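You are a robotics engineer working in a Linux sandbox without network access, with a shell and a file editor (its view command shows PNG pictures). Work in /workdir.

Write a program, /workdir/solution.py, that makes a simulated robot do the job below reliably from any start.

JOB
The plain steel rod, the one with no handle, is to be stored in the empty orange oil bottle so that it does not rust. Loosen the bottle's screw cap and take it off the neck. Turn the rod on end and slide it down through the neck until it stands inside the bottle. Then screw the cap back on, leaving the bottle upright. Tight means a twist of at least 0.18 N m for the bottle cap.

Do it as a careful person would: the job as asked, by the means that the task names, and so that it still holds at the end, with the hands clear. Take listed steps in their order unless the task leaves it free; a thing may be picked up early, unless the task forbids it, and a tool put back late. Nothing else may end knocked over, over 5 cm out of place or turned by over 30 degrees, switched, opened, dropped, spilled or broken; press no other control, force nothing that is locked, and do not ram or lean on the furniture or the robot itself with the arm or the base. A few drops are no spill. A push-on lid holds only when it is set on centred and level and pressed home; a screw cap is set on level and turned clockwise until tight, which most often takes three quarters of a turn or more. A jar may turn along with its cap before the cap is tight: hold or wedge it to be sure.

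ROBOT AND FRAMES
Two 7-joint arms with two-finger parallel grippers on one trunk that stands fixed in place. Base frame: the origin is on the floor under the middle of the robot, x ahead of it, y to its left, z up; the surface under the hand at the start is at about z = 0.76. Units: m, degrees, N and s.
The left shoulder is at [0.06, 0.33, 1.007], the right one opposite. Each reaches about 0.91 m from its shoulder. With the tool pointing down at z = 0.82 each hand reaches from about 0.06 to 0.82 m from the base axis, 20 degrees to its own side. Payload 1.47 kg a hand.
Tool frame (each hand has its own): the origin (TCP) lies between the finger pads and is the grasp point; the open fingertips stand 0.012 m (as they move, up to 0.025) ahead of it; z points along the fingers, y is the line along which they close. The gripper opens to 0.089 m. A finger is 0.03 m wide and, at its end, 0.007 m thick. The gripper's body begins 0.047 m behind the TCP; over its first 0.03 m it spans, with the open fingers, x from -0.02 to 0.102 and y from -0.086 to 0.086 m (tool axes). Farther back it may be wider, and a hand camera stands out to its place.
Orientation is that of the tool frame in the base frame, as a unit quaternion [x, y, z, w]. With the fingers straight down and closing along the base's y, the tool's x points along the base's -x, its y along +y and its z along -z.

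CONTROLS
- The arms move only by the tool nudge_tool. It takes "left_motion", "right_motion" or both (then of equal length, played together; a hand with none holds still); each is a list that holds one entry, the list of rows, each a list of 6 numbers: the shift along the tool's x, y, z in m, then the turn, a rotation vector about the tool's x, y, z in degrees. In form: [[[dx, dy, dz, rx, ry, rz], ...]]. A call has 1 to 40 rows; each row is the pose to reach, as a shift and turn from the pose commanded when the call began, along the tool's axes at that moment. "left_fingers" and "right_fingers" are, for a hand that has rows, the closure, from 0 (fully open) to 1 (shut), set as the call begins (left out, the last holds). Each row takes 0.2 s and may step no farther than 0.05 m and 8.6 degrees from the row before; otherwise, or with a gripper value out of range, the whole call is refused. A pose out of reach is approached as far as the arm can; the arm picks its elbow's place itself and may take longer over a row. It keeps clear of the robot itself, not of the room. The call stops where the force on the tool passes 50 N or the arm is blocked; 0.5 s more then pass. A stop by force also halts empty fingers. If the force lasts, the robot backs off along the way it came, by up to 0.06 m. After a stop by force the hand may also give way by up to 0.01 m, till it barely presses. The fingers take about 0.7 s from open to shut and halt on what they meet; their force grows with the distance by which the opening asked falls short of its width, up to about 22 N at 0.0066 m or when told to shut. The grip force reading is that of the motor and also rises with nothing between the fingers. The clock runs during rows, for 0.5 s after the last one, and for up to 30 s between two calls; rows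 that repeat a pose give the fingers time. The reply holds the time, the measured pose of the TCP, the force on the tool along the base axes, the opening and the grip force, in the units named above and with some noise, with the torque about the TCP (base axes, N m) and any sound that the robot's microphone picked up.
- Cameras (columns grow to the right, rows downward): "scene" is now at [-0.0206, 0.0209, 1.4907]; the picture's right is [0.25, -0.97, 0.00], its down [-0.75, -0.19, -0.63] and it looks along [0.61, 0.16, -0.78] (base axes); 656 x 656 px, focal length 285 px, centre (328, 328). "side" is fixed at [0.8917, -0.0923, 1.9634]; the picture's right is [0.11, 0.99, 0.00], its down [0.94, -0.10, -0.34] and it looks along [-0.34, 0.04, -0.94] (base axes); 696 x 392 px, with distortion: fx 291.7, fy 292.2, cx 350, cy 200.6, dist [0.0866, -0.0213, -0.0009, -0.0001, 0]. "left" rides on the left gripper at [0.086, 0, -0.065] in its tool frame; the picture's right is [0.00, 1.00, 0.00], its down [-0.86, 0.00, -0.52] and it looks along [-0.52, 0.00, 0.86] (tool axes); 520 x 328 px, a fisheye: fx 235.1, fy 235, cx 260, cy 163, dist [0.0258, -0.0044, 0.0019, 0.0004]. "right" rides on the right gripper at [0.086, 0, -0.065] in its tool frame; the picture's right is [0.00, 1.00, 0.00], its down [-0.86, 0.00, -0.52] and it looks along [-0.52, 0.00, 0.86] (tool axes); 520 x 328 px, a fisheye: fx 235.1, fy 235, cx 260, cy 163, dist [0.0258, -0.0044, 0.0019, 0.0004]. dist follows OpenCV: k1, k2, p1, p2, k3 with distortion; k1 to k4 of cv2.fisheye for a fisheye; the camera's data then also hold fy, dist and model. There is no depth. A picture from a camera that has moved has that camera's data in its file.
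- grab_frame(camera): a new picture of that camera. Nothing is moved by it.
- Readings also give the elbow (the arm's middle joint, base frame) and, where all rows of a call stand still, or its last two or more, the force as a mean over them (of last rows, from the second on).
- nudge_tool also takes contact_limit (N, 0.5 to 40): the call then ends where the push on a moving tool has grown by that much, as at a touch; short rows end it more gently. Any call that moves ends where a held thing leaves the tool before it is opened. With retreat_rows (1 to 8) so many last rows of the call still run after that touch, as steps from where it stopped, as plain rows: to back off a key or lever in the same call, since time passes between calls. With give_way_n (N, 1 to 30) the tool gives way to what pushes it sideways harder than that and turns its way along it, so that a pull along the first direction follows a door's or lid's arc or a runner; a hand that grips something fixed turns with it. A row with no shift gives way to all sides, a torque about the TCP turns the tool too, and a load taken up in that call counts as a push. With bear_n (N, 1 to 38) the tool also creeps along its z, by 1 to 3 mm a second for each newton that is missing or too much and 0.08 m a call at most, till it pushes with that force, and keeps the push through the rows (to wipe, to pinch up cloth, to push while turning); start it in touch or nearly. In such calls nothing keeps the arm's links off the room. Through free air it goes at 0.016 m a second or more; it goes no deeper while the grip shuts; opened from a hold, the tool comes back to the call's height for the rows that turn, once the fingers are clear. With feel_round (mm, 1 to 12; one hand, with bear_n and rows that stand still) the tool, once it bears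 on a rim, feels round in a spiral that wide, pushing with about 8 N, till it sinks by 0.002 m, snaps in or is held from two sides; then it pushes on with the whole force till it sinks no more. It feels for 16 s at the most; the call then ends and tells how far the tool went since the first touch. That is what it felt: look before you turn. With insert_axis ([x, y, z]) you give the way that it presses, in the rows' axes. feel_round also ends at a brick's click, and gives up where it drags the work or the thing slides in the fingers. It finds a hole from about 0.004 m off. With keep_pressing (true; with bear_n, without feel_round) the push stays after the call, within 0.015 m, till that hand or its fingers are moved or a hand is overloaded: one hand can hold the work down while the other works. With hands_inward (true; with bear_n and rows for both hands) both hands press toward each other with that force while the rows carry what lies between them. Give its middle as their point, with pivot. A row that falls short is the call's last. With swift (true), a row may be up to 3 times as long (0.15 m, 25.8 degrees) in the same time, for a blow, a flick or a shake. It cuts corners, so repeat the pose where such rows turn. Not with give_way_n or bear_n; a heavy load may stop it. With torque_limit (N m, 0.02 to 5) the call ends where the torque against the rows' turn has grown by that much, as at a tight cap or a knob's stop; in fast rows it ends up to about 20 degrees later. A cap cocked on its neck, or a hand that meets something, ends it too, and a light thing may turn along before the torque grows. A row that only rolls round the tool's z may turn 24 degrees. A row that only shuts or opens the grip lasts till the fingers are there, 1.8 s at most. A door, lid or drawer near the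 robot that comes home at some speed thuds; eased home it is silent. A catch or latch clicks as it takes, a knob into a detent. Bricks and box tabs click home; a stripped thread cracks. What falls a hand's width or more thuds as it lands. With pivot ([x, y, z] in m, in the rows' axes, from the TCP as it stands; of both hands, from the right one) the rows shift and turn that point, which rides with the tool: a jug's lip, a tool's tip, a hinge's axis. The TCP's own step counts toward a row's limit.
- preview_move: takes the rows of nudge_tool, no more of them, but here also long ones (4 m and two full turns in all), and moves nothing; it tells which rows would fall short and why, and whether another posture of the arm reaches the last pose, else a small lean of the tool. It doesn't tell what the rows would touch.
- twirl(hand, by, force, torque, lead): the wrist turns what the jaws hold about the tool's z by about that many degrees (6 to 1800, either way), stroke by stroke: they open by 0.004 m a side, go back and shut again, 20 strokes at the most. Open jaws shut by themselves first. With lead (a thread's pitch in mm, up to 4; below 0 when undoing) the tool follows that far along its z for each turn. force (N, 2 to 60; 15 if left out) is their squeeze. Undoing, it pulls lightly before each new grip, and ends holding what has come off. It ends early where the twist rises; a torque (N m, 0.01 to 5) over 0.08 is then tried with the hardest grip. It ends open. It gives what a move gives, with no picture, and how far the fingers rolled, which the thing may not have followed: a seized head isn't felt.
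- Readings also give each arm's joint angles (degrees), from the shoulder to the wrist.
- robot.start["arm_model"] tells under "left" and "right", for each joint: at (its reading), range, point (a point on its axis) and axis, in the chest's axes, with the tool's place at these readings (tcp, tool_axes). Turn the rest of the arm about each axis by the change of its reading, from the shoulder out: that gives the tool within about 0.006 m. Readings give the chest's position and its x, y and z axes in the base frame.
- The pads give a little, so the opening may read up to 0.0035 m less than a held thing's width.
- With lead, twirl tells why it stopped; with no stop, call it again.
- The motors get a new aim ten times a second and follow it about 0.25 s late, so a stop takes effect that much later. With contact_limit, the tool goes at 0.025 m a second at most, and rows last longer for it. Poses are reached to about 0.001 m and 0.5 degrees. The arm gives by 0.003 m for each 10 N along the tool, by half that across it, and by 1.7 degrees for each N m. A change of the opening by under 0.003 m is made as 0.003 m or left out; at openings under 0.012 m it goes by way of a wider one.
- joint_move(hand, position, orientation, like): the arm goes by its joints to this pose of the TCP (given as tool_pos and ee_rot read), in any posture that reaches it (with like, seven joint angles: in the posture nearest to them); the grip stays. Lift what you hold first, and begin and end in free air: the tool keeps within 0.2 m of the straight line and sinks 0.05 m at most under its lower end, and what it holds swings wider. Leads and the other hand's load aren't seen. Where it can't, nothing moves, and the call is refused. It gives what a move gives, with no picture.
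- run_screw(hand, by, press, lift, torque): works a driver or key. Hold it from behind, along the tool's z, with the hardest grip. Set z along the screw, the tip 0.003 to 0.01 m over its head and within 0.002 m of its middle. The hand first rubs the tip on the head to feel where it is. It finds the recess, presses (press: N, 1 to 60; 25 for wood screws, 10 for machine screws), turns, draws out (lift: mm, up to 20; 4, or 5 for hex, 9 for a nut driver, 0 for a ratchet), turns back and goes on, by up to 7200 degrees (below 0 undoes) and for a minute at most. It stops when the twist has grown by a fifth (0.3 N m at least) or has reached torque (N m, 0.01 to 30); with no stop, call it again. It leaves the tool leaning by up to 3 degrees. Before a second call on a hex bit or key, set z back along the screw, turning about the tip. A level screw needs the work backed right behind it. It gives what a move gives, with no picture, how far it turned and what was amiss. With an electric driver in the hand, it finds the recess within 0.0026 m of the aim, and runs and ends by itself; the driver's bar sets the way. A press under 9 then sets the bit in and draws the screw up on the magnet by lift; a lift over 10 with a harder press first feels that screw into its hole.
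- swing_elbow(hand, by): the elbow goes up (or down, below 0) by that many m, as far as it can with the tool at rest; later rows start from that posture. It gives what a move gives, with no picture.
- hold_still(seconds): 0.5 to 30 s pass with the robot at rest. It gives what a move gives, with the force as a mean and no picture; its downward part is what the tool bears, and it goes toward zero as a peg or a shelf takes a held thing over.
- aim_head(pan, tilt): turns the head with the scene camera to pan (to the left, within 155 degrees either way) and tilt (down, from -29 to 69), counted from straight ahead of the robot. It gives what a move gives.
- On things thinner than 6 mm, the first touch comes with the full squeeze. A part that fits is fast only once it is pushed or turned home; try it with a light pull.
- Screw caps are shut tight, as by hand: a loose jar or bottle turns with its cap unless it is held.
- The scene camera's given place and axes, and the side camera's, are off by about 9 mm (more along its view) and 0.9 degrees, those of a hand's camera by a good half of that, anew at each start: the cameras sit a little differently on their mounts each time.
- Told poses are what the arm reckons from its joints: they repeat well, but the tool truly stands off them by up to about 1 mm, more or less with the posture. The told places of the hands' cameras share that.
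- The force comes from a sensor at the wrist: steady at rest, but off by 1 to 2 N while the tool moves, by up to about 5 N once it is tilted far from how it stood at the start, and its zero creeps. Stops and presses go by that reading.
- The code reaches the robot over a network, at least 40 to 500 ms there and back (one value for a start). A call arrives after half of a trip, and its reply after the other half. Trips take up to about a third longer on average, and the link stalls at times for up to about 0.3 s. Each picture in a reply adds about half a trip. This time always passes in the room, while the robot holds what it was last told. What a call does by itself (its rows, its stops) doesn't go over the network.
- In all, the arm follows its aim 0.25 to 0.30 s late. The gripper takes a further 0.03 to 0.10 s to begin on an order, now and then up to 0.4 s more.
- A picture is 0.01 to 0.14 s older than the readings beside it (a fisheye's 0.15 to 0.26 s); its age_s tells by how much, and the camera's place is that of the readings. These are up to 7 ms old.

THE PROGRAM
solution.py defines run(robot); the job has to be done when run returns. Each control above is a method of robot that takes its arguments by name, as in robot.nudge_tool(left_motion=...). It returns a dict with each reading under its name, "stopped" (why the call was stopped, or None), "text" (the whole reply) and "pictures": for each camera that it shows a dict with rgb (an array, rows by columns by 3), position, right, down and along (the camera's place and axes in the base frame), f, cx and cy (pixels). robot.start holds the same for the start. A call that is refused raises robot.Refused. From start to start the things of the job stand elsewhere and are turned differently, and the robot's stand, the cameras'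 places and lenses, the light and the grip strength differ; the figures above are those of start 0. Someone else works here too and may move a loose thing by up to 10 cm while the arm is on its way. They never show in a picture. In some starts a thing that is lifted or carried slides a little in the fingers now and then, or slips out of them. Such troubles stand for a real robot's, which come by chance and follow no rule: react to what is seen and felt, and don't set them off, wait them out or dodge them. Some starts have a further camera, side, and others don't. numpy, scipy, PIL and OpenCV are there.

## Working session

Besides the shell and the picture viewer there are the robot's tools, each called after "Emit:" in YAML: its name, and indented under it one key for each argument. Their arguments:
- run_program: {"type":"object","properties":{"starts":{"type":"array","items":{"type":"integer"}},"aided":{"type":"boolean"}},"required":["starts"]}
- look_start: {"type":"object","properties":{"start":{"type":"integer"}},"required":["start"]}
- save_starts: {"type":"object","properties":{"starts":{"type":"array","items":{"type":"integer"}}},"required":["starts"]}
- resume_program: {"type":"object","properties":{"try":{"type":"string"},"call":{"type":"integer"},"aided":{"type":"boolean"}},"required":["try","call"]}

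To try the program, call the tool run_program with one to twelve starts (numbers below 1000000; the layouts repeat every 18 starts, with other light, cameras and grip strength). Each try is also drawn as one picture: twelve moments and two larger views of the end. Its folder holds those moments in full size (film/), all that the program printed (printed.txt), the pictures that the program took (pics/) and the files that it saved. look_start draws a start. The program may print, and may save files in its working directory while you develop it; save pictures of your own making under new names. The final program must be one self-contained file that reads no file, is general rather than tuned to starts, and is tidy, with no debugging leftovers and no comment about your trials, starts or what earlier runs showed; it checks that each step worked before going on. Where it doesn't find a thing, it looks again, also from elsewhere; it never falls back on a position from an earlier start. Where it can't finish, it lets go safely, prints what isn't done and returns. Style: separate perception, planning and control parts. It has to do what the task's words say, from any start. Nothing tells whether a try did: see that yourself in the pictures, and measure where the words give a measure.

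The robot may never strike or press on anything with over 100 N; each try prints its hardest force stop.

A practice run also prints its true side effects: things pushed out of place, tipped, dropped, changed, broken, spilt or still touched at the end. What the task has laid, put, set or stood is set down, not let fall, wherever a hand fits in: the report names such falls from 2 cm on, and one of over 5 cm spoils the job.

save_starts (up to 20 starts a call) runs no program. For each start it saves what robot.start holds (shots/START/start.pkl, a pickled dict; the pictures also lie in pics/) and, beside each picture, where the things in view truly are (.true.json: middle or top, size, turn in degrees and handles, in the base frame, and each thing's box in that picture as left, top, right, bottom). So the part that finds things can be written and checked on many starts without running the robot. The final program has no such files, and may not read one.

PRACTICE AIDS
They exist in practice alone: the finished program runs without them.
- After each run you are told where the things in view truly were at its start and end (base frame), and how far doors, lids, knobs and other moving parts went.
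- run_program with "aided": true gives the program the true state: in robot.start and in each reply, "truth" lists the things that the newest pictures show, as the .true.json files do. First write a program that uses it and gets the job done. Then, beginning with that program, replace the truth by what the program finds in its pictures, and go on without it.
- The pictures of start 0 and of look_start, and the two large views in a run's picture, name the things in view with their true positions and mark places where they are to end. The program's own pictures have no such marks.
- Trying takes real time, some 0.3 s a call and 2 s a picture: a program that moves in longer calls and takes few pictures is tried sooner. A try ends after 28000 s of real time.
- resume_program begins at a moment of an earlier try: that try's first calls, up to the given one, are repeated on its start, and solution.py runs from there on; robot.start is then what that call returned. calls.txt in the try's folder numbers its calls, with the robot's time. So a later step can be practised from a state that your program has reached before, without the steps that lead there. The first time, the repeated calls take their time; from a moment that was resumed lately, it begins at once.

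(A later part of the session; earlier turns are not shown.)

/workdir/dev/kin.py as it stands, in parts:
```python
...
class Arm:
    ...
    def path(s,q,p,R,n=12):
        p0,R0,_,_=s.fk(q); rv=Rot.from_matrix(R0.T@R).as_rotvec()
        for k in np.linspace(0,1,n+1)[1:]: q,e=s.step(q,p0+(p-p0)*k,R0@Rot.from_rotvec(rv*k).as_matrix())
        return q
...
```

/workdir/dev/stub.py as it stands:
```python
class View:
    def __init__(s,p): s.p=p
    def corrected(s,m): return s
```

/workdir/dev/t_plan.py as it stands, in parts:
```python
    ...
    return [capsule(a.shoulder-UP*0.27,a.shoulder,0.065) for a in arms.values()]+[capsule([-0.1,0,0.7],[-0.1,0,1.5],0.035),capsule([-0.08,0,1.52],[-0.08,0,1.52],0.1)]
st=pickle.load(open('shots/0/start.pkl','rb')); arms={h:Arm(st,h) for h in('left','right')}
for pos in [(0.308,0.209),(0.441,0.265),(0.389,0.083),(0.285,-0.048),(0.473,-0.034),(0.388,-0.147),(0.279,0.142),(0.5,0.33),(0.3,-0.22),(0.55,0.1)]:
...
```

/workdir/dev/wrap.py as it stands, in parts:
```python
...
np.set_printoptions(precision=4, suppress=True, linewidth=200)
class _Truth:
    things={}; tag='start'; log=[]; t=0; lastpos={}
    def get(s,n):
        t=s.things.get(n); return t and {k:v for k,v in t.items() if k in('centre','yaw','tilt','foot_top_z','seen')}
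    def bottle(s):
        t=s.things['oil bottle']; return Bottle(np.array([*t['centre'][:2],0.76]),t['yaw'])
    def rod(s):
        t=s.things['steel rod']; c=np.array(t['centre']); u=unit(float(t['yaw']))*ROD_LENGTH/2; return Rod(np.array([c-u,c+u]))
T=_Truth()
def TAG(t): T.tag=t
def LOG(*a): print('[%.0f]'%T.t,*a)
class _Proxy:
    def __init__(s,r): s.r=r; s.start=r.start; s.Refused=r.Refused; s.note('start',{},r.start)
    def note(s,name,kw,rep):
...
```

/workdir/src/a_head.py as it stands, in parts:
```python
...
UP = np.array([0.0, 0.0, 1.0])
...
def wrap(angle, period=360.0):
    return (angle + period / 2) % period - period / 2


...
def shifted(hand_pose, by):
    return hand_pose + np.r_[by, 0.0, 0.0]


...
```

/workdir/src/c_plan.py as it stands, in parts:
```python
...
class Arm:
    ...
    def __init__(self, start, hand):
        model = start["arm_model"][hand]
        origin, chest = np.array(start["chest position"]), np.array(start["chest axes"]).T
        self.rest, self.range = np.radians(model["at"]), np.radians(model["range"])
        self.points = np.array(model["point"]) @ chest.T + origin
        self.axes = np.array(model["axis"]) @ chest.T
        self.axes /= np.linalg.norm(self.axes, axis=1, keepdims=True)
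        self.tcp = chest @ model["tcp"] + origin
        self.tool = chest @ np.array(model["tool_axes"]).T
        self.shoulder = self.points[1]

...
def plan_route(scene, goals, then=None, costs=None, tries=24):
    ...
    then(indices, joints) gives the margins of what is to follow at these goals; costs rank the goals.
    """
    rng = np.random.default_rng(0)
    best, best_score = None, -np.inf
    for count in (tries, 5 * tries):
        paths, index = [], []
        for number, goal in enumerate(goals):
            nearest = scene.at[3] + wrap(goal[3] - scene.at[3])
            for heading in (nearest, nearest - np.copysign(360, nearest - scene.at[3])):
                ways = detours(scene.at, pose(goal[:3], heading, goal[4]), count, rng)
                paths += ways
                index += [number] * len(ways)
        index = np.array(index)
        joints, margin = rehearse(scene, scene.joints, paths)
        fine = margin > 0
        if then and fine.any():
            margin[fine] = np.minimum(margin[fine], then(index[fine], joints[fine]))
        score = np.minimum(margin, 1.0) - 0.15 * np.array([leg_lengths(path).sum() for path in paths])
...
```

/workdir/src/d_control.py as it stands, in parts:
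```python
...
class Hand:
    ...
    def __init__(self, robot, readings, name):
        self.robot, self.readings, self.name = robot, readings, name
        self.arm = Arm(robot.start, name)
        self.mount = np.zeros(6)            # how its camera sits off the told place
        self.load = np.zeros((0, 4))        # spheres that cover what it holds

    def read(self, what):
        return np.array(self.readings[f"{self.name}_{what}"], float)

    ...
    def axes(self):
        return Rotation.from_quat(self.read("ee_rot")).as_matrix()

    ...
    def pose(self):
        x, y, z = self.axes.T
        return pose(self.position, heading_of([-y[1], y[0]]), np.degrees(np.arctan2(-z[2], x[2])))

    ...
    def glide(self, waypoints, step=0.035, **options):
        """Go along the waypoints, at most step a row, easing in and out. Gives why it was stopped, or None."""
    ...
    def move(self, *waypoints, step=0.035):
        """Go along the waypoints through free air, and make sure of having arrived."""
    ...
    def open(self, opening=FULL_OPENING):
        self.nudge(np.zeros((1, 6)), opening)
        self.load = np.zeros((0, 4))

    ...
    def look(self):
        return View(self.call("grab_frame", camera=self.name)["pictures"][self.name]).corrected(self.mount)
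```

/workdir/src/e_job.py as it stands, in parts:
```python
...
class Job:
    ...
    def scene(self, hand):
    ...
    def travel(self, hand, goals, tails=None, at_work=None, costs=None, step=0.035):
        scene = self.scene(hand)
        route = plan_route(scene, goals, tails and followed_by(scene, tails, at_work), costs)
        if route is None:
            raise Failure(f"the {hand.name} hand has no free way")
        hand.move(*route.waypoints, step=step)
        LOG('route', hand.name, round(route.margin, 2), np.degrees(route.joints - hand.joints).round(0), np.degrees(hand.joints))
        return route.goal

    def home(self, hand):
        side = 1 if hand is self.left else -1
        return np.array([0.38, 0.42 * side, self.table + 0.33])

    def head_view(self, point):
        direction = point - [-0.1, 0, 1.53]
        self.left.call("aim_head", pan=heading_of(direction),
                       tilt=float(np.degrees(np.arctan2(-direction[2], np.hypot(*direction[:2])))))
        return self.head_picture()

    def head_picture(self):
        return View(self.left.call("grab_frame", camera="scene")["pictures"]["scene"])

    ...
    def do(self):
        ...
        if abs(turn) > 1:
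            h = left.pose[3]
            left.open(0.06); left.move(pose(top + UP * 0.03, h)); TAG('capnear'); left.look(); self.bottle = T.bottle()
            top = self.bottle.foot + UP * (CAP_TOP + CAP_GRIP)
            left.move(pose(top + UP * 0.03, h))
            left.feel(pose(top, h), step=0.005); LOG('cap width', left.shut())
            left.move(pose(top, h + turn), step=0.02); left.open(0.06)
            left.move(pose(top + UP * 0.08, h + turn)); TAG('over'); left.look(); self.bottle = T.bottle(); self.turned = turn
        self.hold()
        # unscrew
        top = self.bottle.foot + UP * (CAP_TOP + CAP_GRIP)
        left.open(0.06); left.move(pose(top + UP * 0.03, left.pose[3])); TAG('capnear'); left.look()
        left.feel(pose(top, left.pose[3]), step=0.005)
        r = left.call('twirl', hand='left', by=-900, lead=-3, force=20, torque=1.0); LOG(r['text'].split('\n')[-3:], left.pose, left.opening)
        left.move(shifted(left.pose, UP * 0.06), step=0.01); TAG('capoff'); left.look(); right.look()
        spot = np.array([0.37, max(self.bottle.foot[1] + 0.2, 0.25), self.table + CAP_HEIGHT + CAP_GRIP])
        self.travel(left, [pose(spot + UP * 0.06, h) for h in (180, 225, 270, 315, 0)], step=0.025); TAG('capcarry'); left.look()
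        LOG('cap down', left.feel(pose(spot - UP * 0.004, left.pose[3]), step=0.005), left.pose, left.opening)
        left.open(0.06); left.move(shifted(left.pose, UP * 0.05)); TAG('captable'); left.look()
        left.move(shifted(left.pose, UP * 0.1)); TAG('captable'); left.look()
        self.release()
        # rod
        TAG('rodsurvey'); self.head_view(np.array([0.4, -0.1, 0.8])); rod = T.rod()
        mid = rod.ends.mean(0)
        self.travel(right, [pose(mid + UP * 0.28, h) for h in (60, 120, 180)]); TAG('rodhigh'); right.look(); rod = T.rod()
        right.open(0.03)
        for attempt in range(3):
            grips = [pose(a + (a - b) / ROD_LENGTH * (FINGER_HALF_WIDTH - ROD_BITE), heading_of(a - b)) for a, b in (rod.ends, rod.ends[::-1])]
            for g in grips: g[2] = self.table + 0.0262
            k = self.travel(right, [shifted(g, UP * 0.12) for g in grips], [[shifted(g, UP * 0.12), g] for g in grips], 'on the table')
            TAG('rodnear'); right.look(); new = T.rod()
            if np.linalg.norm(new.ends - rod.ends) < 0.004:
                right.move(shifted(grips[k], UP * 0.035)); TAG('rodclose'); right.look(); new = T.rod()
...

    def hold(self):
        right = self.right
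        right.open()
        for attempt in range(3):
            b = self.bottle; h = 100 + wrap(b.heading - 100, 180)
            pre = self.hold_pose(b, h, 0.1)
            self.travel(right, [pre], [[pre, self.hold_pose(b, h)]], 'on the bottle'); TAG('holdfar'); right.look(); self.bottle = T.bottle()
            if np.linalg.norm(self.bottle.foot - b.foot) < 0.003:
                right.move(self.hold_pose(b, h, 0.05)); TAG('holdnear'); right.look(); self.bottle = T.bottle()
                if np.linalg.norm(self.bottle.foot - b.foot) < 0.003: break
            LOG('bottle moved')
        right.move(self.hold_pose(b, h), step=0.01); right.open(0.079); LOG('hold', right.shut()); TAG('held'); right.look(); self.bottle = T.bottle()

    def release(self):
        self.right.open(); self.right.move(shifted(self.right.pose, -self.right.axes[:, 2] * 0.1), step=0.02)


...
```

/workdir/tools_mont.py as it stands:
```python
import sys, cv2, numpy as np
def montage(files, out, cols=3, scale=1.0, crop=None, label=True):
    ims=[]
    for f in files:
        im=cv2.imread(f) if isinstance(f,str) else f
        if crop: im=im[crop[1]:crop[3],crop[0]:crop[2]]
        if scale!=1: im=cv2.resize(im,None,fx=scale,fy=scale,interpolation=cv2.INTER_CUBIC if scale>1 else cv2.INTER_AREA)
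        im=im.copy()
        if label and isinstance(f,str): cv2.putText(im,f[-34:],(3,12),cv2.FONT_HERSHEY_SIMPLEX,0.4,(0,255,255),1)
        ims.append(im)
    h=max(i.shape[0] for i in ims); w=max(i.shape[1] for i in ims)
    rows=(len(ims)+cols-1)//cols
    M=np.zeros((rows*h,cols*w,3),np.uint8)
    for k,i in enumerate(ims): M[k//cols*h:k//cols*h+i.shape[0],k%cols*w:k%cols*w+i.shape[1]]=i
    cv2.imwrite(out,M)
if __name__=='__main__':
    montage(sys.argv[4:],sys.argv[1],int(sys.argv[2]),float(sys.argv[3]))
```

```bash
cd /workdir && cat > dev/lg.py <<'E'
import pickle,glob,sys,cv2,numpy as np
sys.path.insert(0,'/workdir')
from tools_mont import montage
def load(n):
    d=glob.glob('/workdir/runs/%03d_*'%n)[0]; return pickle.load(open(glob.glob(d+'/**/log.pkl',recursive=True)[0],'rb'))
def rgb(p): return cv2.imdecode(np.frombuffer(p['png'],np.uint8),1)
def pics(n,tags=None,cam=None):
    out=[]
    for i,e in enumerate(load(n)):
        for c,p in e['pictures'].items():
            if (tags is None or e['tag'] in tags) and (cam is None or c in cam): out.append((dict(e,i=i,run=n,cam=c),dict(p,rgb=rgb(p))))
    return out
def sheet(items,out,cols=3,scale=1.0):
    ims=[]
    for e,p in items:
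        im=cv2.resize(p['rgb'][...,::-1],None,fx=scale,fy=scale,interpolation=cv2.INTER_CUBIC if scale>1 else cv2.INTER_AREA); cv2.putText(im,'%d:%d %s %s t%.0f'%(e['run'],e['i'],e['tag'],e['cam'],e['t']),(3,12),0,0.45,(0,255,255),1); ims.append(im)
    montage(ims,out,cols)
if __name__=='__main__':
    sheet(pics(int(sys.argv[1]),sys.argv[2].split(','),sys.argv[3].split(',')),'/workdir/v/a.png',int(sys.argv[4]),float(sys.argv[5]))
E
python3 dev/lg.py 7 rodhigh,rodnear,rodclose,rodlift,capoff,captable left,right 3 1; python3 -c "
import sys; sys.path.insert(0,'dev')
from lg import *
for i,e in enumerate(load(7)):
    if e['t']>140: print(i,e['t'],e['call'],e['tag'],e['right_tool_pos'],e['right_width'],e['right_contact_force'],{k:v for k,v in e['truth'].get('steel rod',{}).items() if k in('centre','yaw','tilt')})
"
```

```text
Traceback (most recent call last):
  File "/workdir/dev/lg.py", line 19, in <module>
    sheet(pics(int(sys.argv[1]),sys.argv[2].split(','),sys.argv[3].split(',')),'/workdir/v/a.png',int(sys.argv[4]),float(sys.argv[5]))
    ~~~~~^^^^^^^^^^^^^^^^^^^^^^^^^^^^^^^^^^^^^^^^^^^^^^^^^^^^^^^^^^^^^^^^^^^^^^^^^^^^^^^^^^^^^^^^^^^^^^^^^^^^^^^^^^^^^^^^^^^^^^^^^^^^^
  File "/workdir/dev/lg.py", line 16, in sheet
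    im=cv2.resize(p['rgb'][...,::-1],None,fx=scale,fy=scale,interpolation=cv2.INTER_CUBIC if scale>1 else cv2.INTER_AREA); cv2.putText(im,'%d:%d %s %s t%.0f'%(e['run'],e['i'],e['tag'],e['cam'],e['t']),(3,12),0,0.45,(0,255,255),1); ims.append(im)
                                                                                                                                                                                                 ~^^^^^
KeyError: 't'
Traceback (most recent call last):
  File "<string>", line 5, in <module>
    if e['t']>140: print(i,e['t'],e['call'],e['tag'],e['right_tool_pos'],e['right_width'],e['right_contact_force'],{k:v for k,v in e['truth'].get('steel rod',{}).items() if k in('centre','yaw','tilt')})
       ~^^^^^
KeyError: 't'
```

View /workdir/v/a.png

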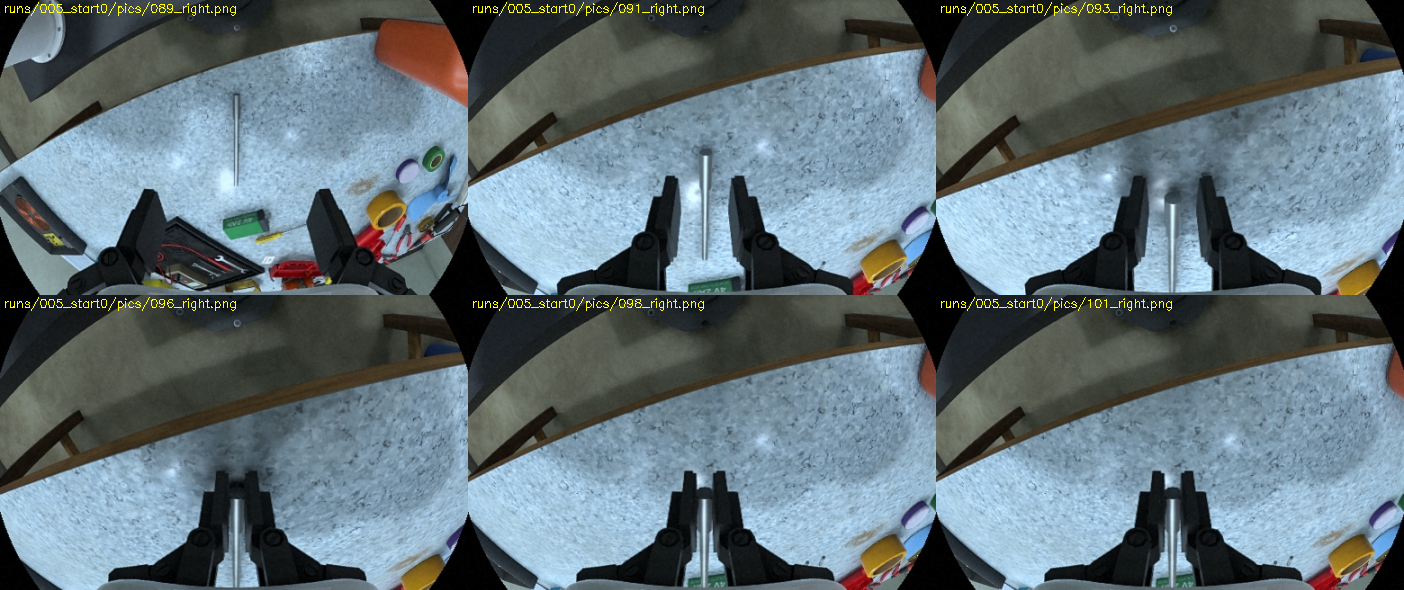

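```bash
cd /workdir && python3 - <<'E'
s=open('dev/lg.py').read()
s=s.replace("; return pickle.load(open(glob.glob(d+'/**/log.pkl',recursive=True)[0],'rb'))","""; L=pickle.load(open(glob.glob(d+'/**/log.pkl',recursive=True)[0],'rb')); st={}; out=[]
    for e in L: st=dict(st,**e); out.append(st)
    return out""")
open('dev/lg.py','w').write(s)
E
python3 dev/lg.py 7 rodhigh,rodnear,rodclose,rodlift,capoff,captable left,right 3 1; python3 -c "
import sys; sys.path.insert(0,'dev')
from lg import *
for i,e in enumerate(load(7)):
    if e['t']>140: print(i,e['t'],e['call'],e['tag'],e['right_tool_pos'],e['right_width'],e['right_contact_force'],{k:v for k,v in e['truth'].get('steel rod',{}).items() if k in('centre','yaw','tilt')})
"
```

```text
63 140.3 aim_head rodsurvey [0.3558, 0.0801, 0.8862] 0.0887 [0.5, 1.7, -0.4] {'centre': [0.388, -0.064, 0.765], 'yaw': -17.0, 'tilt': 1}
64 140.3 grab_frame rodsurvey [0.3558, 0.0801, 0.8862] 0.0887 [0.5, 1.7, -0.4] {'centre': [0.388, -0.064, 0.765], 'yaw': -17.0, 'tilt': 1}
65 145.6 nudge_tool rodsurvey [0.3873, -0.0646, 1.0457] 0.0887 [0.5, 0.4, -0.6] {'centre': [0.388, -0.064, 0.765], 'yaw': -17.0, 'tilt': 1}
66 146.7 nudge_tool rodsurvey [0.3881, -0.0636, 1.0444] 0.0887 [0.4, 0.1, -0.6] {'centre': [0.388, -0.064, 0.765], 'yaw': -17.0, 'tilt': 1}
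67 146.7 grab_frame rodhigh [0.3881, -0.0636, 1.0444] 0.0887 [0.4, 0.1, -0.6] {'centre': [0.388, -0.064, 0.765], 'yaw': -17.0, 'tilt': 1}
68 148.2 nudge_tool rodhigh [0.3882, -0.0641, 1.0444] 0.0301 [0.3, 0.2, -0.7] {'centre': [0.388, -0.064, 0.765], 'yaw': -17.0, 'tilt': 1}
69 155.2 nudge_tool rodhigh [0.4735, -0.0901, 0.9063] 0.0301 [0.1, 0.0, -0.2] {'centre': [0.388, -0.064, 0.765], 'yaw': -17.0, 'tilt': 1}
70 155.2 grab_frame rodnear [0.4735, -0.0901, 0.9063] 0.0301 [0.1, 0.0, -0.2] {'centre': [0.388, -0.064, 0.765], 'yaw': -17.0, 'tilt': 1}
71 157.1 nudge_tool rodnear [0.473, -0.0898, 0.8209] 0.0301 [0.4, 0.2, -0.3] {'centre': [0.43, -0.119, 0.765], 'yaw': -16.0, 'tilt': 1}
72 157.1 grab_frame rodclose [0.473, -0.0898, 0.8209] 0.0301 [0.4, 0.2, -0.3] {'centre': [0.43, -0.119, 0.765], 'yaw': -16.0, 'tilt': 1}
73 159.0 nudge_tool rodclose [0.4728, -0.0899, 0.9063] 0.0301 [0.5, 0.5, -0.3] {'centre': [0.43, -0.119, 0.765], 'yaw': -16.0, 'tilt': 1}
74 160.7 nudge_tool rodclose [0.5163, -0.144, 0.9062] 0.0301 [0.1, 0.4, -0.5] {'centre': [0.43, -0.119, 0.765], 'yaw': -16.0, 'tilt': 1}
75 160.7 grab_frame rodnear [0.5163, -0.144, 0.9062] 0.0301 [0.1, 0.4, -0.5] {'centre': [0.43, -0.119, 0.765], 'yaw': -16.0, 'tilt': 1}
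76 162.5 nudge_tool rodnear [0.5148, -0.1433, 0.8213] 0.0301 [0.5, 0.2, -0.4] {'centre': [0.43, -0.119, 0.765], 'yaw': -16.0, 'tilt': 1}
77 162.5 grab_frame rodclose [0.5148, -0.1433, 0.8213] 0.0301 [0.5, 0.2, -0.4] {'centre': [0.43, -0.119, 0.765], 'yaw': -16.0, 'tilt': 1}
78 167.1 nudge_tool rodclose [0.5157, -0.1427, 0.7852] 0.0301 [0.7, 0.3, 0.3] {'centre': [0.43, -0.119, 0.765], 'yaw': -16.0, 'tilt': 1}
79 168.2 nudge_tool rodclose [0.5157, -0.1427, 0.7852] 0.0301 [0.4, 0.2, 0.2] {'centre': [0.43, -0.119, 0.765], 'yaw': -16.0, 'tilt': 1}
80 169.7 nudge_tool rodclose [0.5158, -0.143, 0.7855] 0.0071 [0.6, 0.3, -0.3] {'centre': [0.43, -0.118, 0.765], 'yaw': -16.0, 'tilt': 1}
81 172.6 nudge_tool rodclose [0.5157, -0.143, 0.8454] 0.0077 [0.6, 0.4, -0.8] {'centre': [0.431, -0.118, 0.825], 'yaw': -16.0, 'tilt': 0}
82 172.6 grab_frame rodlift [0.5157, -0.143, 0.8454] 0.0077 [0.6, 0.4, -0.8] {'centre': [0.43, -0.118, 0.825], 'yaw': -16.0, 'tilt': 0}
83 174.4 aim_head neckbare [0.5156, -0.143, 0.8452] 0.0077 [0.7, 0.2, -0.8] {'centre': [0.43, -0.118, 0.825], 'yaw': -16.0, 'tilt': 0}
84 174.4 grab_frame neckbare [0.5156, -0.143, 0.8452] 0.0077 [0.7, 0.2, -0.8] {'centre': [0.43, -0.118, 0.825], 'yaw': -16.0, 'tilt': 0}
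85 181.4 nudge_tool neckbare [0.4765, 0.0029, 0.9454] 0.0 [0.7, -0.5, -0.2] {'centre': [0.42, -0.061, 0.765], 'yaw': 34.0, 'tilt': 1}
```

View /workdir/v/a.png

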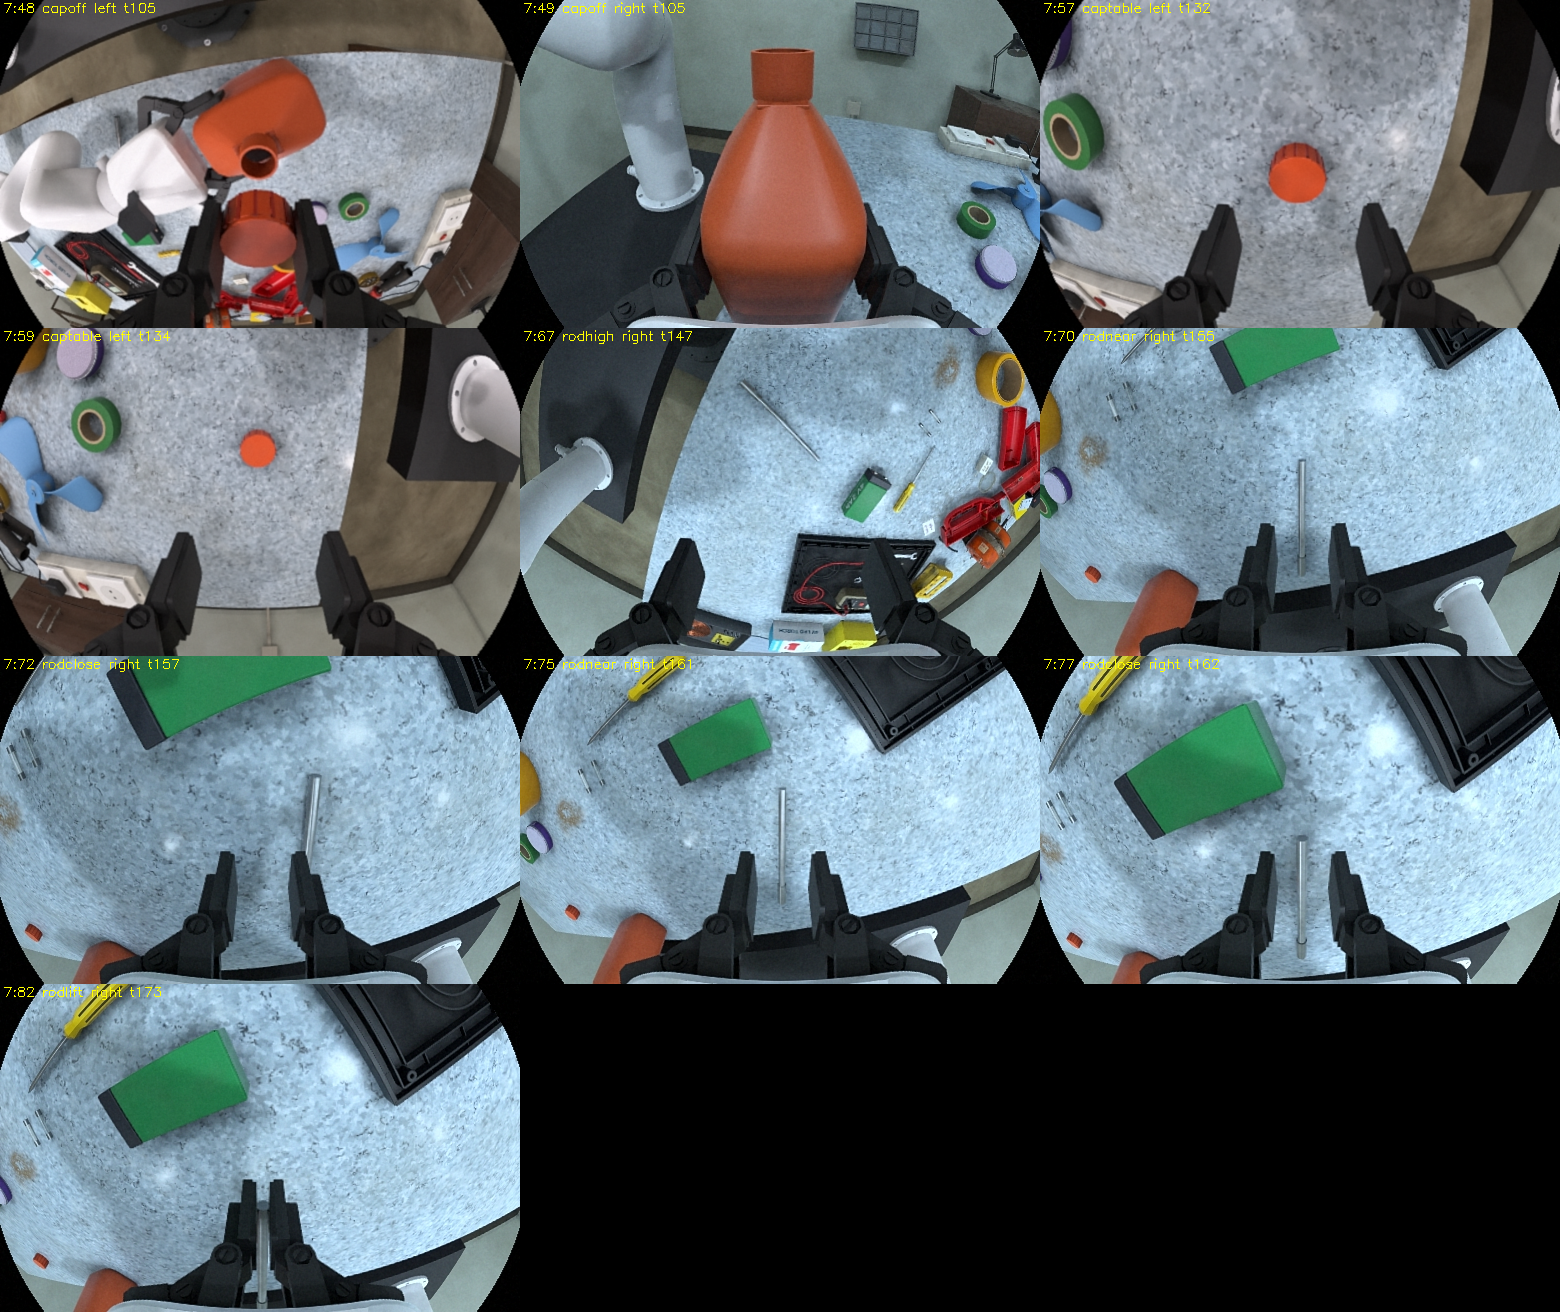

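```bash
cd /workdir
cat > dev/e6.py <<'E'
def inhand(h):
    t=T.things['steel rod']; c=np.array(t['centre']); return (h.axes.T@(c-h.position)*1000).round(1), t['tilt'], t['yaw'], t['seen']
def run(robot):
    j=Job(robot); r=j.right
    p0=r.pose; goal=np.array([0.4,0.1,1.12,90,0.])
    for k in np.linspace(0,1,16)[1:]:
        s=r.glide([p0+(goal-p0)*k],step=0.02); LOG(round(k,2),r.pose.round(3),r.opening,inhand(r),s)
        if s: break
E
cat src/a_head.py dev/stub.py src/c_plan.py src/d_control.py src/e_job.py dev/e6.py dev/wrap.py | sed 's/self.arm = Arm(robot.start, name)/self.arm = None/' > solution.py; tail -3 runs/007_start0/calls.txt
```

```text
83 174.4 s aim_head
84 174.6 s grab_frame
85 181.4 s nudge_tool
```

Emit:
resume_program:
  try: "runs/007_start0"
  call: 84
  aided: true

```text
start 0: the program ran to its end; ended at 185 s after 6 calls; force stops 0; side effects: none; picture: runs/008_start0/film.png
truly, at the start (base frame, m): oil bottle middle [0.308, 0.209, 0.865], turned -113.0 degrees; steel rod middle [0.388, -0.064, 0.765], turned -17.0 degrees; bottle orange top [0.308, 0.209, 0.764], turned -113.0 degrees; tool stand middle [0.956, -0.249, 0.786], turned 90.0 degrees; bottle cap middle [0.308, 0.209, 0.964], turned -113.0 degrees; black meter lead middle [0.649, -0.316, 0.773]; red meter lead middle [0.67, -0.385, 0.773]; hob lid middle [0.742, -0.314, 0.77], turned 113.0 degrees; black probe middle [0.757, -0.247, 0.771], turned 24.0 degrees; red probe middle [0.757, -0.22, 0.771], turned 24.0 degrees; green battery middle [0.58, -0.099, 0.775], turned 95.0 degrees; multimeter middle [0.802, -0.352, 0.783], turned -72.0 degrees; small spanner middle [0.788, -0.279, 0.767], turned -155.0 degrees; large spanner middle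 [0.764, -0.19, 0.769], turned -158.0 degrees; carton flap middle [0.753, -0.611, 0.829], turned to -0.0 degrees (shut 0.0, open 150.0); yellow screwdriver middle [0.65, -0.024, 0.767], turned 102.0 degrees
truly, at the end (base frame, m): oil bottle middle [0.309, 0.208, 0.865], turned -71.0 degrees; steel rod middle [0.445, -0.065, 0.765], turned 24.0 degrees; tool stand middle [0.956, -0.249, 0.786], turned 90.0 degrees; bottle cap middle [0.37, 0.409, 0.77], turned 10.0 degrees; green battery middle [0.58, -0.099, 0.775], turned 95.0 degrees; insulating tape middle [0.555, 0.37, 0.769], turned 90.0 degrees; glass fuse middle [0.6, 0.058, 0.763], turned 175.0 degrees; yellow screwdriver middle [0.65, -0.024, 0.767], turned 102.0 degrees; glass fuse middle [0.6, 0.088, 0.763], turned 175.0 degrees; spirit pad tin middle [0.562, 0.285, 0.769], turned 90.0 degrees; fan rotor middle [0.696, 0.456, 0.777], turned 155.0 degrees; black meter lead middle [0.649, -0.316, 0.773]; tape roll middle [0.66, 0.235, 0.783], turned 90.0 degrees; large spanner middle [0.764, -0.19, 0.769], turned -158.0 degrees; repair ticket middle [0.788, -0.09, 0.761], its own corners [[0.814, -0.088, 0.76], [0.775, -0.067, 0.76], [0.762, -0.092, 0.76], [0.801, -0.113, 0.76]], 100% lying open; red probe middle [0.757, -0.22, 0.771], turned 24.0 degrees
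truly, parts that move: carton flap turns from 0 (shut) to 150 (open) degrees: -0 at the start, -0 to -0 on the way, -0 at the end; iron mains switch turns from -12 (shut) to 12 (open) degrees: -12 at the start, -12 to -12 on the way, -12 at the end
[176] 0.07 [ 0.508 -0.127  0.863 -8.848 84.128] 0.0077 (array([-88.5,  -0.5,  21.3]), 5, -9.0, 176.3) None
[178] 0.13 [ 0.5   -0.11   0.882 -2.302 78.18 ] 0.0077 (array([-89.4,  -0.8,  20.3]), 11, -3.0, 178.0) None
[180] 0.2 [ 0.492 -0.095  0.901  5.088 72.042] 0.0077 (array([-89.5,   0. ,  21. ]), 18, 5.0, 179.7) None
[181] 0.27 [ 0.485 -0.078  0.918 11.926 65.888] 0.0077 (array([-88.7,  -0.5,  20.9]), 24, 12.0, 181.4) None
[183] 0.33 [ 0.476 -0.062  0.938 19.333 59.999] 0.0077 (array([-88.4,  -0.7,  21.1]), 30, 19.0, 183.1) None
[184]    reply nudge_tool ['stopped in row 5 (right hand): the held thing left the tool; the commanded pose is now the measured one']
[184] 0.4 [ 0.47  -0.047  0.955 26.131 53.771] 0.0 (array([-136.8,    5.3,  135.2]), 1, 24.0, 184.5) stopped in row 5 (right hand): the held thing left the tool; the commanded pose is now the measured one
```

```bash
cd /workdir && python3 - <<'E'
s=open('src/e_job.py').read()
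a=s.index("        # rod\n"); b=s.index("        self.hold()\n        # cap back")
body=s[a:b]
s=s[:a]+"""        for attempt in range(4):
            try:
                self.rod_in(); break
            except Failure as e:
                LOG('ROD FAIL', e, right.pose, T.get('steel rod')); right.open(0.03); right.move(shifted(right.pose, UP * 0.05))
"""+s[b:]
s=s.replace("    def hold(self):","    def rod_in(self):\n        right = self.right\n"+body+"\n    def hold(self):")
s=s.replace("self.travel(right, [pose(mid + UP * 0.28, h)","self.travel(right, [pose(mid + UP * 0.3, h)")
s=s.replace("        LOG('route', hand.name, round(route.margin, 2), np.degrees(route.joints - hand.joints).round(0), np.degrees(hand.joints))","        if route.margin < 1 or abs(route.joints - hand.joints).max() > 0.06: LOG('route', hand.name, round(route.margin, 2), np.degrees(route.joints - hand.joints).round(0), np.degrees(hand.joints))")
open('src/e_job.py','w').write(s)
E
cat src/a_head.py dev/stub.py src/c_plan.py src/d_control.py src/e_job.py dev/wrap.py > solution.py
```

```text
(no output)
```

Emit:
run_program:
  starts: [0,2]
  aided: true

```text
start 0: the program ran to its end; ended at 113 s after 50 calls; force stops 0; side effects: bottle orange/cap tipped; bottle orange is still touched; picture: runs/009_start0/film.png
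truly, at the start (base frame, m): oil bottle middle [0.308, 0.209, 0.865], turned -113.0 degrees; steel rod middle [0.388, -0.064, 0.765], turned -17.0 degrees; bottle orange top [0.308, 0.209, 0.764], turned -113.0 degrees; tool stand middle [0.956, -0.249, 0.786], turned 90.0 degrees; bottle cap middle [0.308, 0.209, 0.964], turned -113.0 degrees; black meter lead middle [0.649, -0.316, 0.773]; red meter lead middle [0.67, -0.385, 0.773]; hob lid middle [0.742, -0.314, 0.77], turned 113.0 degrees; black probe middle [0.757, -0.247, 0.771], turned 24.0 degrees; red probe middle [0.757, -0.22, 0.771], turned 24.0 degrees; green battery middle [0.58, -0.099, 0.775], turned 95.0 degrees; multimeter middle [0.802, -0.352, 0.783], turned -72.0 degrees; small spanner middle [0.788, -0.279, 0.767], turned -155.0 degrees; large spanner middle [0.764, -0.19, 0.769], turned -158.0 degrees; carton flap middle [0.753, -0.611, 0.829], turned to -0.0 degrees (shut 0.0, open 150.0); yellow screwdriver middle [0.65, -0.024, 0.767], turned 102.0 degrees
truly, at the end (base frame, m): oil bottle middle [0.309, 0.21, 0.866], turned -70.0 degrees; steel rod middle [0.388, -0.064, 0.765], turned -17.0 degrees; tool stand middle [0.956, -0.249, 0.786], turned 90.0 degrees; bottle cap middle [0.38, 0.239, 0.78], turned -58.0 degrees; spirit pad tin middle [0.562, 0.285, 0.769], turned 90.0 degrees; insulating tape middle [0.555, 0.37, 0.769], turned 90.0 degrees; tape roll middle [0.66, 0.235, 0.783], turned 90.0 degrees; green battery middle [0.58, -0.099, 0.775], turned 95.0 degrees; yellow screwdriver middle [0.65, -0.024, 0.767], turned 102.0 degrees; fan rotor middle [0.696, 0.456, 0.777], turned 155.0 degrees
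truly, parts that move: carton flap turns from 0 (shut) to 150 (open) degrees: -0 at the start, -0 to -0 on the way, -0 at the end
[3] route left 0.86 [ 1. -0. -0. -0. -0.  0.  1.] [  58.4  -50.5  -44.9  120.5  -33.4   98.6 -159.6]
[9] route left 0.83 [-0.  0.  0.  0.  0.  0.  0.] [  58.4  -50.5  -44.9  120.5  -33.4   98.5 -159.6]
[40] turn (1.1000000001075643, np.int64(110)) 43.0
[50] cap width 0.0347
[74] hold 0.0735
[101] ['fingers rolled: -340.0', 'strokes: 3', 'stopped: it has come off its thread and is still held'] [  0.3073   0.2099   0.9896 173.348   90.1078] 0.0347
[113]    reply nudge_tool ['heard: thud', 'stopped in row 8 (left hand): the held thing left the tool; the commanded pose is now the measured one']
Traceback (most recent call last):
  File "solution.py", line 618, in run
    try: _run(_Proxy(robot))
         ~~~~^^^^^^^^^^^^^^^
  File "solution.py", line 585, in run
    Job(robot).do()
    ~~~~~~~~~~~~~^^
  File "solution.py", line 493, in do
    self.travel(left, [pose(spot + UP * 0.06, h) for h in (180, 225, 270, 315, 0)], step=0.025); TAG('capcarry'); left.look()
    ~~~~~~~~~~~^^^^^^^^^^^^^^^^^^^^^^^^^^^^^^^^^^^^^^^^^^^^^^^^^^^^^^^^^^^^^^^^^^^^^^^^^^^^^^^^
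  File "solution.py", line 431, in travel
    hand.move(*route.waypoints, step=step)
    ~~~~~~~~~^^^^^^^^^^^^^^^^^^^^^^^^^^^^^
  File "solution.py", line 371, in move
    raise Failure(f"the {self.name} hand did not get where it was sent ({stopped or 'out of reach'})")
<run_path>.Failure: the left hand did not get where it was sent (stopped in row 8 (left hand): the held thing left the tool; the commanded pose is now the measured one)

start 2: the program ran to its end; ended at 3 s after 1 calls; force stops 0; side effects: none; picture: runs/009_start2/film.png
truly, at the start (base frame, m): oil bottle middle [0.389, 0.083, 0.865], turned 49.0 degrees; steel rod middle [0.288, -0.057, 0.765], turned 177.0 degrees; tool stand middle [0.907, -0.299, 0.786], turned 90.0 degrees; bottle cap middle [0.389, 0.083, 0.964], turned 49.0 degrees; green battery middle [0.53, -0.148, 0.775], turned 95.0 degrees; glass fuse middle [0.55, 0.039, 0.763], turned 175.0 degrees; yellow screwdriver middle [0.6, -0.073, 0.767], turned 102.0 degrees; spirit pad tin middle [0.512, 0.235, 0.769], turned 90.0 degrees
truly, at the end (base frame, m): oil bottle middle [0.389, 0.083, 0.865], turned 49.0 degrees; steel rod middle [0.288, -0.057, 0.765], turned 177.0 degrees; tool stand middle [0.907, -0.299, 0.786], turned 90.0 degrees; bottle cap middle [0.389, 0.083, 0.964], turned 49.0 degrees; insulating tape middle [0.505, 0.32, 0.769], turned 90.0 degrees; spirit pad tin middle [0.512, 0.235, 0.769], turned 90.0 degrees; green battery middle [0.53, -0.148, 0.775], turned 95.0 degrees; fan rotor middle [0.646, 0.406, 0.777], turned 155.0 degrees; glass fuse middle [0.55, 0.039, 0.763], turned 175.0 degrees; yellow screwdriver middle [0.6, -0.073, 0.767], turned 102.0 degrees; iron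 mains switch middle [0.655, 0.602, 0.794], turned to -12.0 degrees (shut -12.0, open 12.0); tape roll middle [0.61, 0.185, 0.783], turned 90.0 degrees
truly, parts that move: iron mains switch turns from -12 (shut) to 12 (open) degrees: -12 at the start, -12 to -12 on the way, -12 at the end
Traceback (most recent call last):
  File "solution.py", line 618, in run
    try: _run(_Proxy(robot))
         ~~~~^^^^^^^^^^^^^^^
  File "solution.py", line 585, in run
    Job(robot).do()
    ~~~~~~~~~~~~~^^
  File "solution.py", line 454, in do
    self.travel(right, [pose(self.home(right), 180)])
    ~~~~~~~~~~~^^^^^^^^^^^^^^^^^^^^^^^^^^^^^^^^^^^^^^
  File "solution.py", line 430, in travel
    raise Failure(f"the {hand.name} hand has no free way")
<run_path>.Failure: the right hand has no free way
```

```bash
cd /workdir
cat > dev/t_start.py <<'E'
import sys,time,pickle,json,glob
exec(open('src/a_head.py').read()+open('src/c_plan.py').read())
np.set_printoptions(precision=2,suppress=True,linewidth=170)
for d in sorted(glob.glob('shots/*'), key=lambda s:int(s.split('/')[1])):
    st=pickle.load(open(d+'/start.pkl','rb')); print(d,np.round(st['left_joint angles']),np.round(st['right_joint angles']),np.round(st['left_elbow'],2),np.round(st['right_elbow'],2))
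E
python3 dev/t_start.py
```

```text
shots/0 [  57.  -41.  -19.  109.  -13.  110. -142.] [ 108.  -36.  -80.   91.  -36.   95. -154.] [-0.01  0.47  1.26] [ 0.16 -0.47  1.25]
shots/2 [  74.  -42.  -28.  112.  -19.  106. -133.] [  41.  -12.   -3.  102.   -0.   90. -142.] [0.04 0.49 1.25] [ 0.05 -0.34  1.3 ]
shots/3 [  74.  -39.  -28.  107.  -18.  108. -134.] [  45.  -14.   -7.  109.   -2.   86. -142.] [0.04 0.48 1.26] [ 0.05 -0.35  1.3 ]
shots/4 [  38.  -12.    9.   97.    2.   95. -132.] [  70.  -40.  -25.  106.  -17.  110. -136.] [0.05 0.33 1.3 ] [ 0.03 -0.48  1.26]
shots/5 [-56. -30.  33. 108.  16.  98. 155.] [  42.  -12.    6.   96.    1.   96. -132.] [0.02 0.22 1.28] [ 0.05 -0.33  1.3 ]
shots/6 [  34.   -7.    4.   87.    0.  100. -142.] [  85.  -39.  -46.  115.  -27.   94. -136.] [0.07 0.32 1.3 ] [ 0.08 -0.49  1.26]
shots/7 [  36.   -9.    4.  108.    1.   81. -140.] [  72.  -54.  -34.  117.  -28.  109. -139.] [0.06 0.33 1.3 ] [ 0.02 -0.54  1.22]
shots/8 [  39.   -1.    6.   91.    0.   90. -136.] [  73.  -51.  -35.  117.  -28.  106. -140.] [0.09 0.3  1.3 ] [ 0.03 -0.53  1.22]
shots/9 [-51. -17.  24. 104.   7.  91. 152.] [ 113.  -35.  -81.   81.  -36.  103. -155.] [0.05 0.28 1.3 ] [ 0.17 -0.46  1.25]
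shots/10 [  54.  -34.  -30.  121.  -16.   90. -150.] [  45.   -7.    4.   84.    1.  103. -130.] [0.01 0.45 1.28] [ 0.07 -0.32  1.3 ]
shots/11 [  62.  -26.  -23.  108.  -10.   96. -139.] [  71.  -22.  -28.   95.  -10.  104. -138.] [0.04 0.41 1.29] [ 0.06 -0.4   1.3 ]
shots/12 [  53.  -22.  -16.  111.   -6.   91. -142.] [  62.  -28.  -23.  114.  -11.   92. -139.] [0.03 0.39 1.3 ] [ 0.03 -0.42  1.29]
shots/13 [  87.  -41.  -40.  100.  -27.  111. -137.] [  27.    4.    9.   86.   -1.   90. -144.] [0.08 0.49 1.25] [ 0.12 -0.29  1.29]
shots/14 [  69.  -36.  -26.  106.  -15.  106. -137.] [  47.  -13.  -10.   94.   -2.   99. -143.] [0.03 0.46 1.27] [ 0.06 -0.35  1.3 ]
shots/15 [  50.  -15.  -12.  101.   -3.   94. -142.] [  56.  -27.  -19.  116.   -9.   90. -141.] [0.05 0.36 1.3 ] [ 0.02 -0.42  1.29]
shots/16 [  51.  -32.  -27.  116.  -14.   93. -153.] [  56.  -18.  -17.  104.   -5.   93. -141.] [0.01 0.44 1.28] [ 0.05 -0.37  1.3 ]
shots/17 [  81.  -56.  -38.  120.  -33.  106. -133.] [  27.    5.   10.   83.   -1.   92. -144.] [0.06 0.55 1.2 ] [ 0.13 -0.29  1.29]
```

```bash
cd /workdir && python3 - <<'E'
s=open('src/c_plan.py').read()
s=s.replace("""            for heading in (nearest, nearest - np.copysign(360, nearest - scene.at[3])):
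                ways""","""            for heading in (nearest - 360, nearest, nearest + 360):
                if abs(heading - scene.at[3]) > 390:
                    continue
                ways""")
open('src/c_plan.py','w').write(s)
w=open('dev/wrap.py').read()
w=w.replace("s.start=r.start; s.Refused","s.start=dict(r.start); s.start.setdefault('arm_model',_MODEL); s.Refused")
import pickle
st=pickle.load(open('shots/0/start.pkl','rb'))
w=w.replace("class _Truth:","_MODEL=%r\nclass _Truth:"%(st['arm_model'],))
open('dev/wrap.py','w').write(w)
E
cat > dev/e7.py <<'E'
def run(robot):
    j=Job(robot); l=j.left; j.bottle=T.bottle(); l.open(0.06)
    TAG('side'); j.head_view(np.array([0.4,0.2,0.8])); c=np.array(T.get('bottle cap')['centre']); LOG(T.things['bottle cap'])
    j.release(); j.travel(j.right,[pose(j.home(j.right),110)]); j.head_picture(); c=np.array(T.get('bottle cap')['centre']); LOG(T.things['bottle cap'])
    for h in (180,270,0,90):
        j.travel(l,[pose(c+UP*0.27,h)]); l.look()
    for h in (0,60):
        try: j.travel(l,[pose(c+UP*0.1,h)]); l.look()
        except Failure as e: LOG(h,e)
    LOG(T.things['bottle cap'])
E
cat src/a_head.py dev/stub.py src/c_plan.py src/d_control.py src/e_job.py dev/e7.py dev/wrap.py > solution.py
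```

```text
(no output)
```

Emit:
resume_program:
  try: "runs/009_start0"
  call: 50
  aided: true

```text
start 0: the program ran to its end; ended at 156 s after 17 calls; force stops 0; side effects: bottle orange/cap tipped; picture: runs/010_start0/film.png
truly, at the start (base frame, m): oil bottle middle [0.308, 0.209, 0.865], turned -113.0 degrees; steel rod middle [0.388, -0.064, 0.765], turned -17.0 degrees; bottle orange top [0.308, 0.209, 0.764], turned -113.0 degrees; tool stand middle [0.956, -0.249, 0.786], turned 90.0 degrees; bottle cap middle [0.308, 0.209, 0.964], turned -113.0 degrees; black meter lead middle [0.649, -0.316, 0.773]; red meter lead middle [0.67, -0.385, 0.773]; hob lid middle [0.742, -0.314, 0.77], turned 113.0 degrees; black probe middle [0.757, -0.247, 0.771], turned 24.0 degrees; red probe middle [0.757, -0.22, 0.771], turned 24.0 degrees; green battery middle [0.58, -0.099, 0.775], turned 95.0 degrees; multimeter middle [0.802, -0.352, 0.783], turned -72.0 degrees; small spanner middle [0.788, -0.279, 0.767], turned -155.0 degrees; large spanner middle [0.764, -0.19, 0.769], turned -158.0 degrees; carton flap middle [0.753, -0.611, 0.829], turned to -0.0 degrees (shut 0.0, open 150.0); yellow screwdriver middle [0.65, -0.024, 0.767], turned 102.0 degrees
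truly, at the end (base frame, m): oil bottle middle [0.309, 0.21, 0.865], turned -70.0 degrees; steel rod middle [0.388, -0.064, 0.765], turned -17.0 degrees; tool stand middle [0.956, -0.249, 0.786], turned 90.0 degrees; bottle cap middle [0.367, 0.216, 0.77], turned -67.0 degrees; spirit pad tin middle [0.562, 0.285, 0.769], turned 90.0 degrees; insulating tape middle [0.555, 0.37, 0.769], turned 90.0 degrees; glass fuse middle [0.6, 0.088, 0.763], turned 175.0 degrees; tape roll middle [0.66, 0.235, 0.783], turned 90.0 degrees; glass fuse middle [0.6, 0.058, 0.763], turned 175.0 degrees; black meter lead middle [0.649, -0.316, 0.773]; red meter lead middle [0.67, -0.385, 0.773]
truly, parts that move: carton flap turns from 0 (shut) to 150 (open) degrees: -0 at the start, -0 to -0 on the way, -0 at the end
[116] {'name': 'bottle cap', 'centre': [0.367, 0.216, 0.77], 'size': [0.035, 0.035, 0.02], 'yaw': -67.0, 'tilt': 180, 'foot_top_z': [0.76, 0.78], 'seen': 116.2}
[127] {'name': 'bottle cap', 'centre': [0.367, 0.216, 0.77], 'size': [0.035, 0.035, 0.02], 'yaw': -67.0, 'tilt': 180, 'foot_top_z': [0.76, 0.78], 'seen': 126.9}
[155] 0 the left hand has no free way
[155] 60 the left hand has no free way
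[155] {'name': 'bottle cap', 'centre': [0.367, 0.216, 0.77], 'size': [0.035, 0.035, 0.02], 'yaw': -67.0, 'tilt': 180, 'foot_top_z': [0.76, 0.78], 'seen': 155.3}
```

```bash
cd /workdir && python3 dev/lg.py 10 side left 2 1.5
```

```text
(no output)
```

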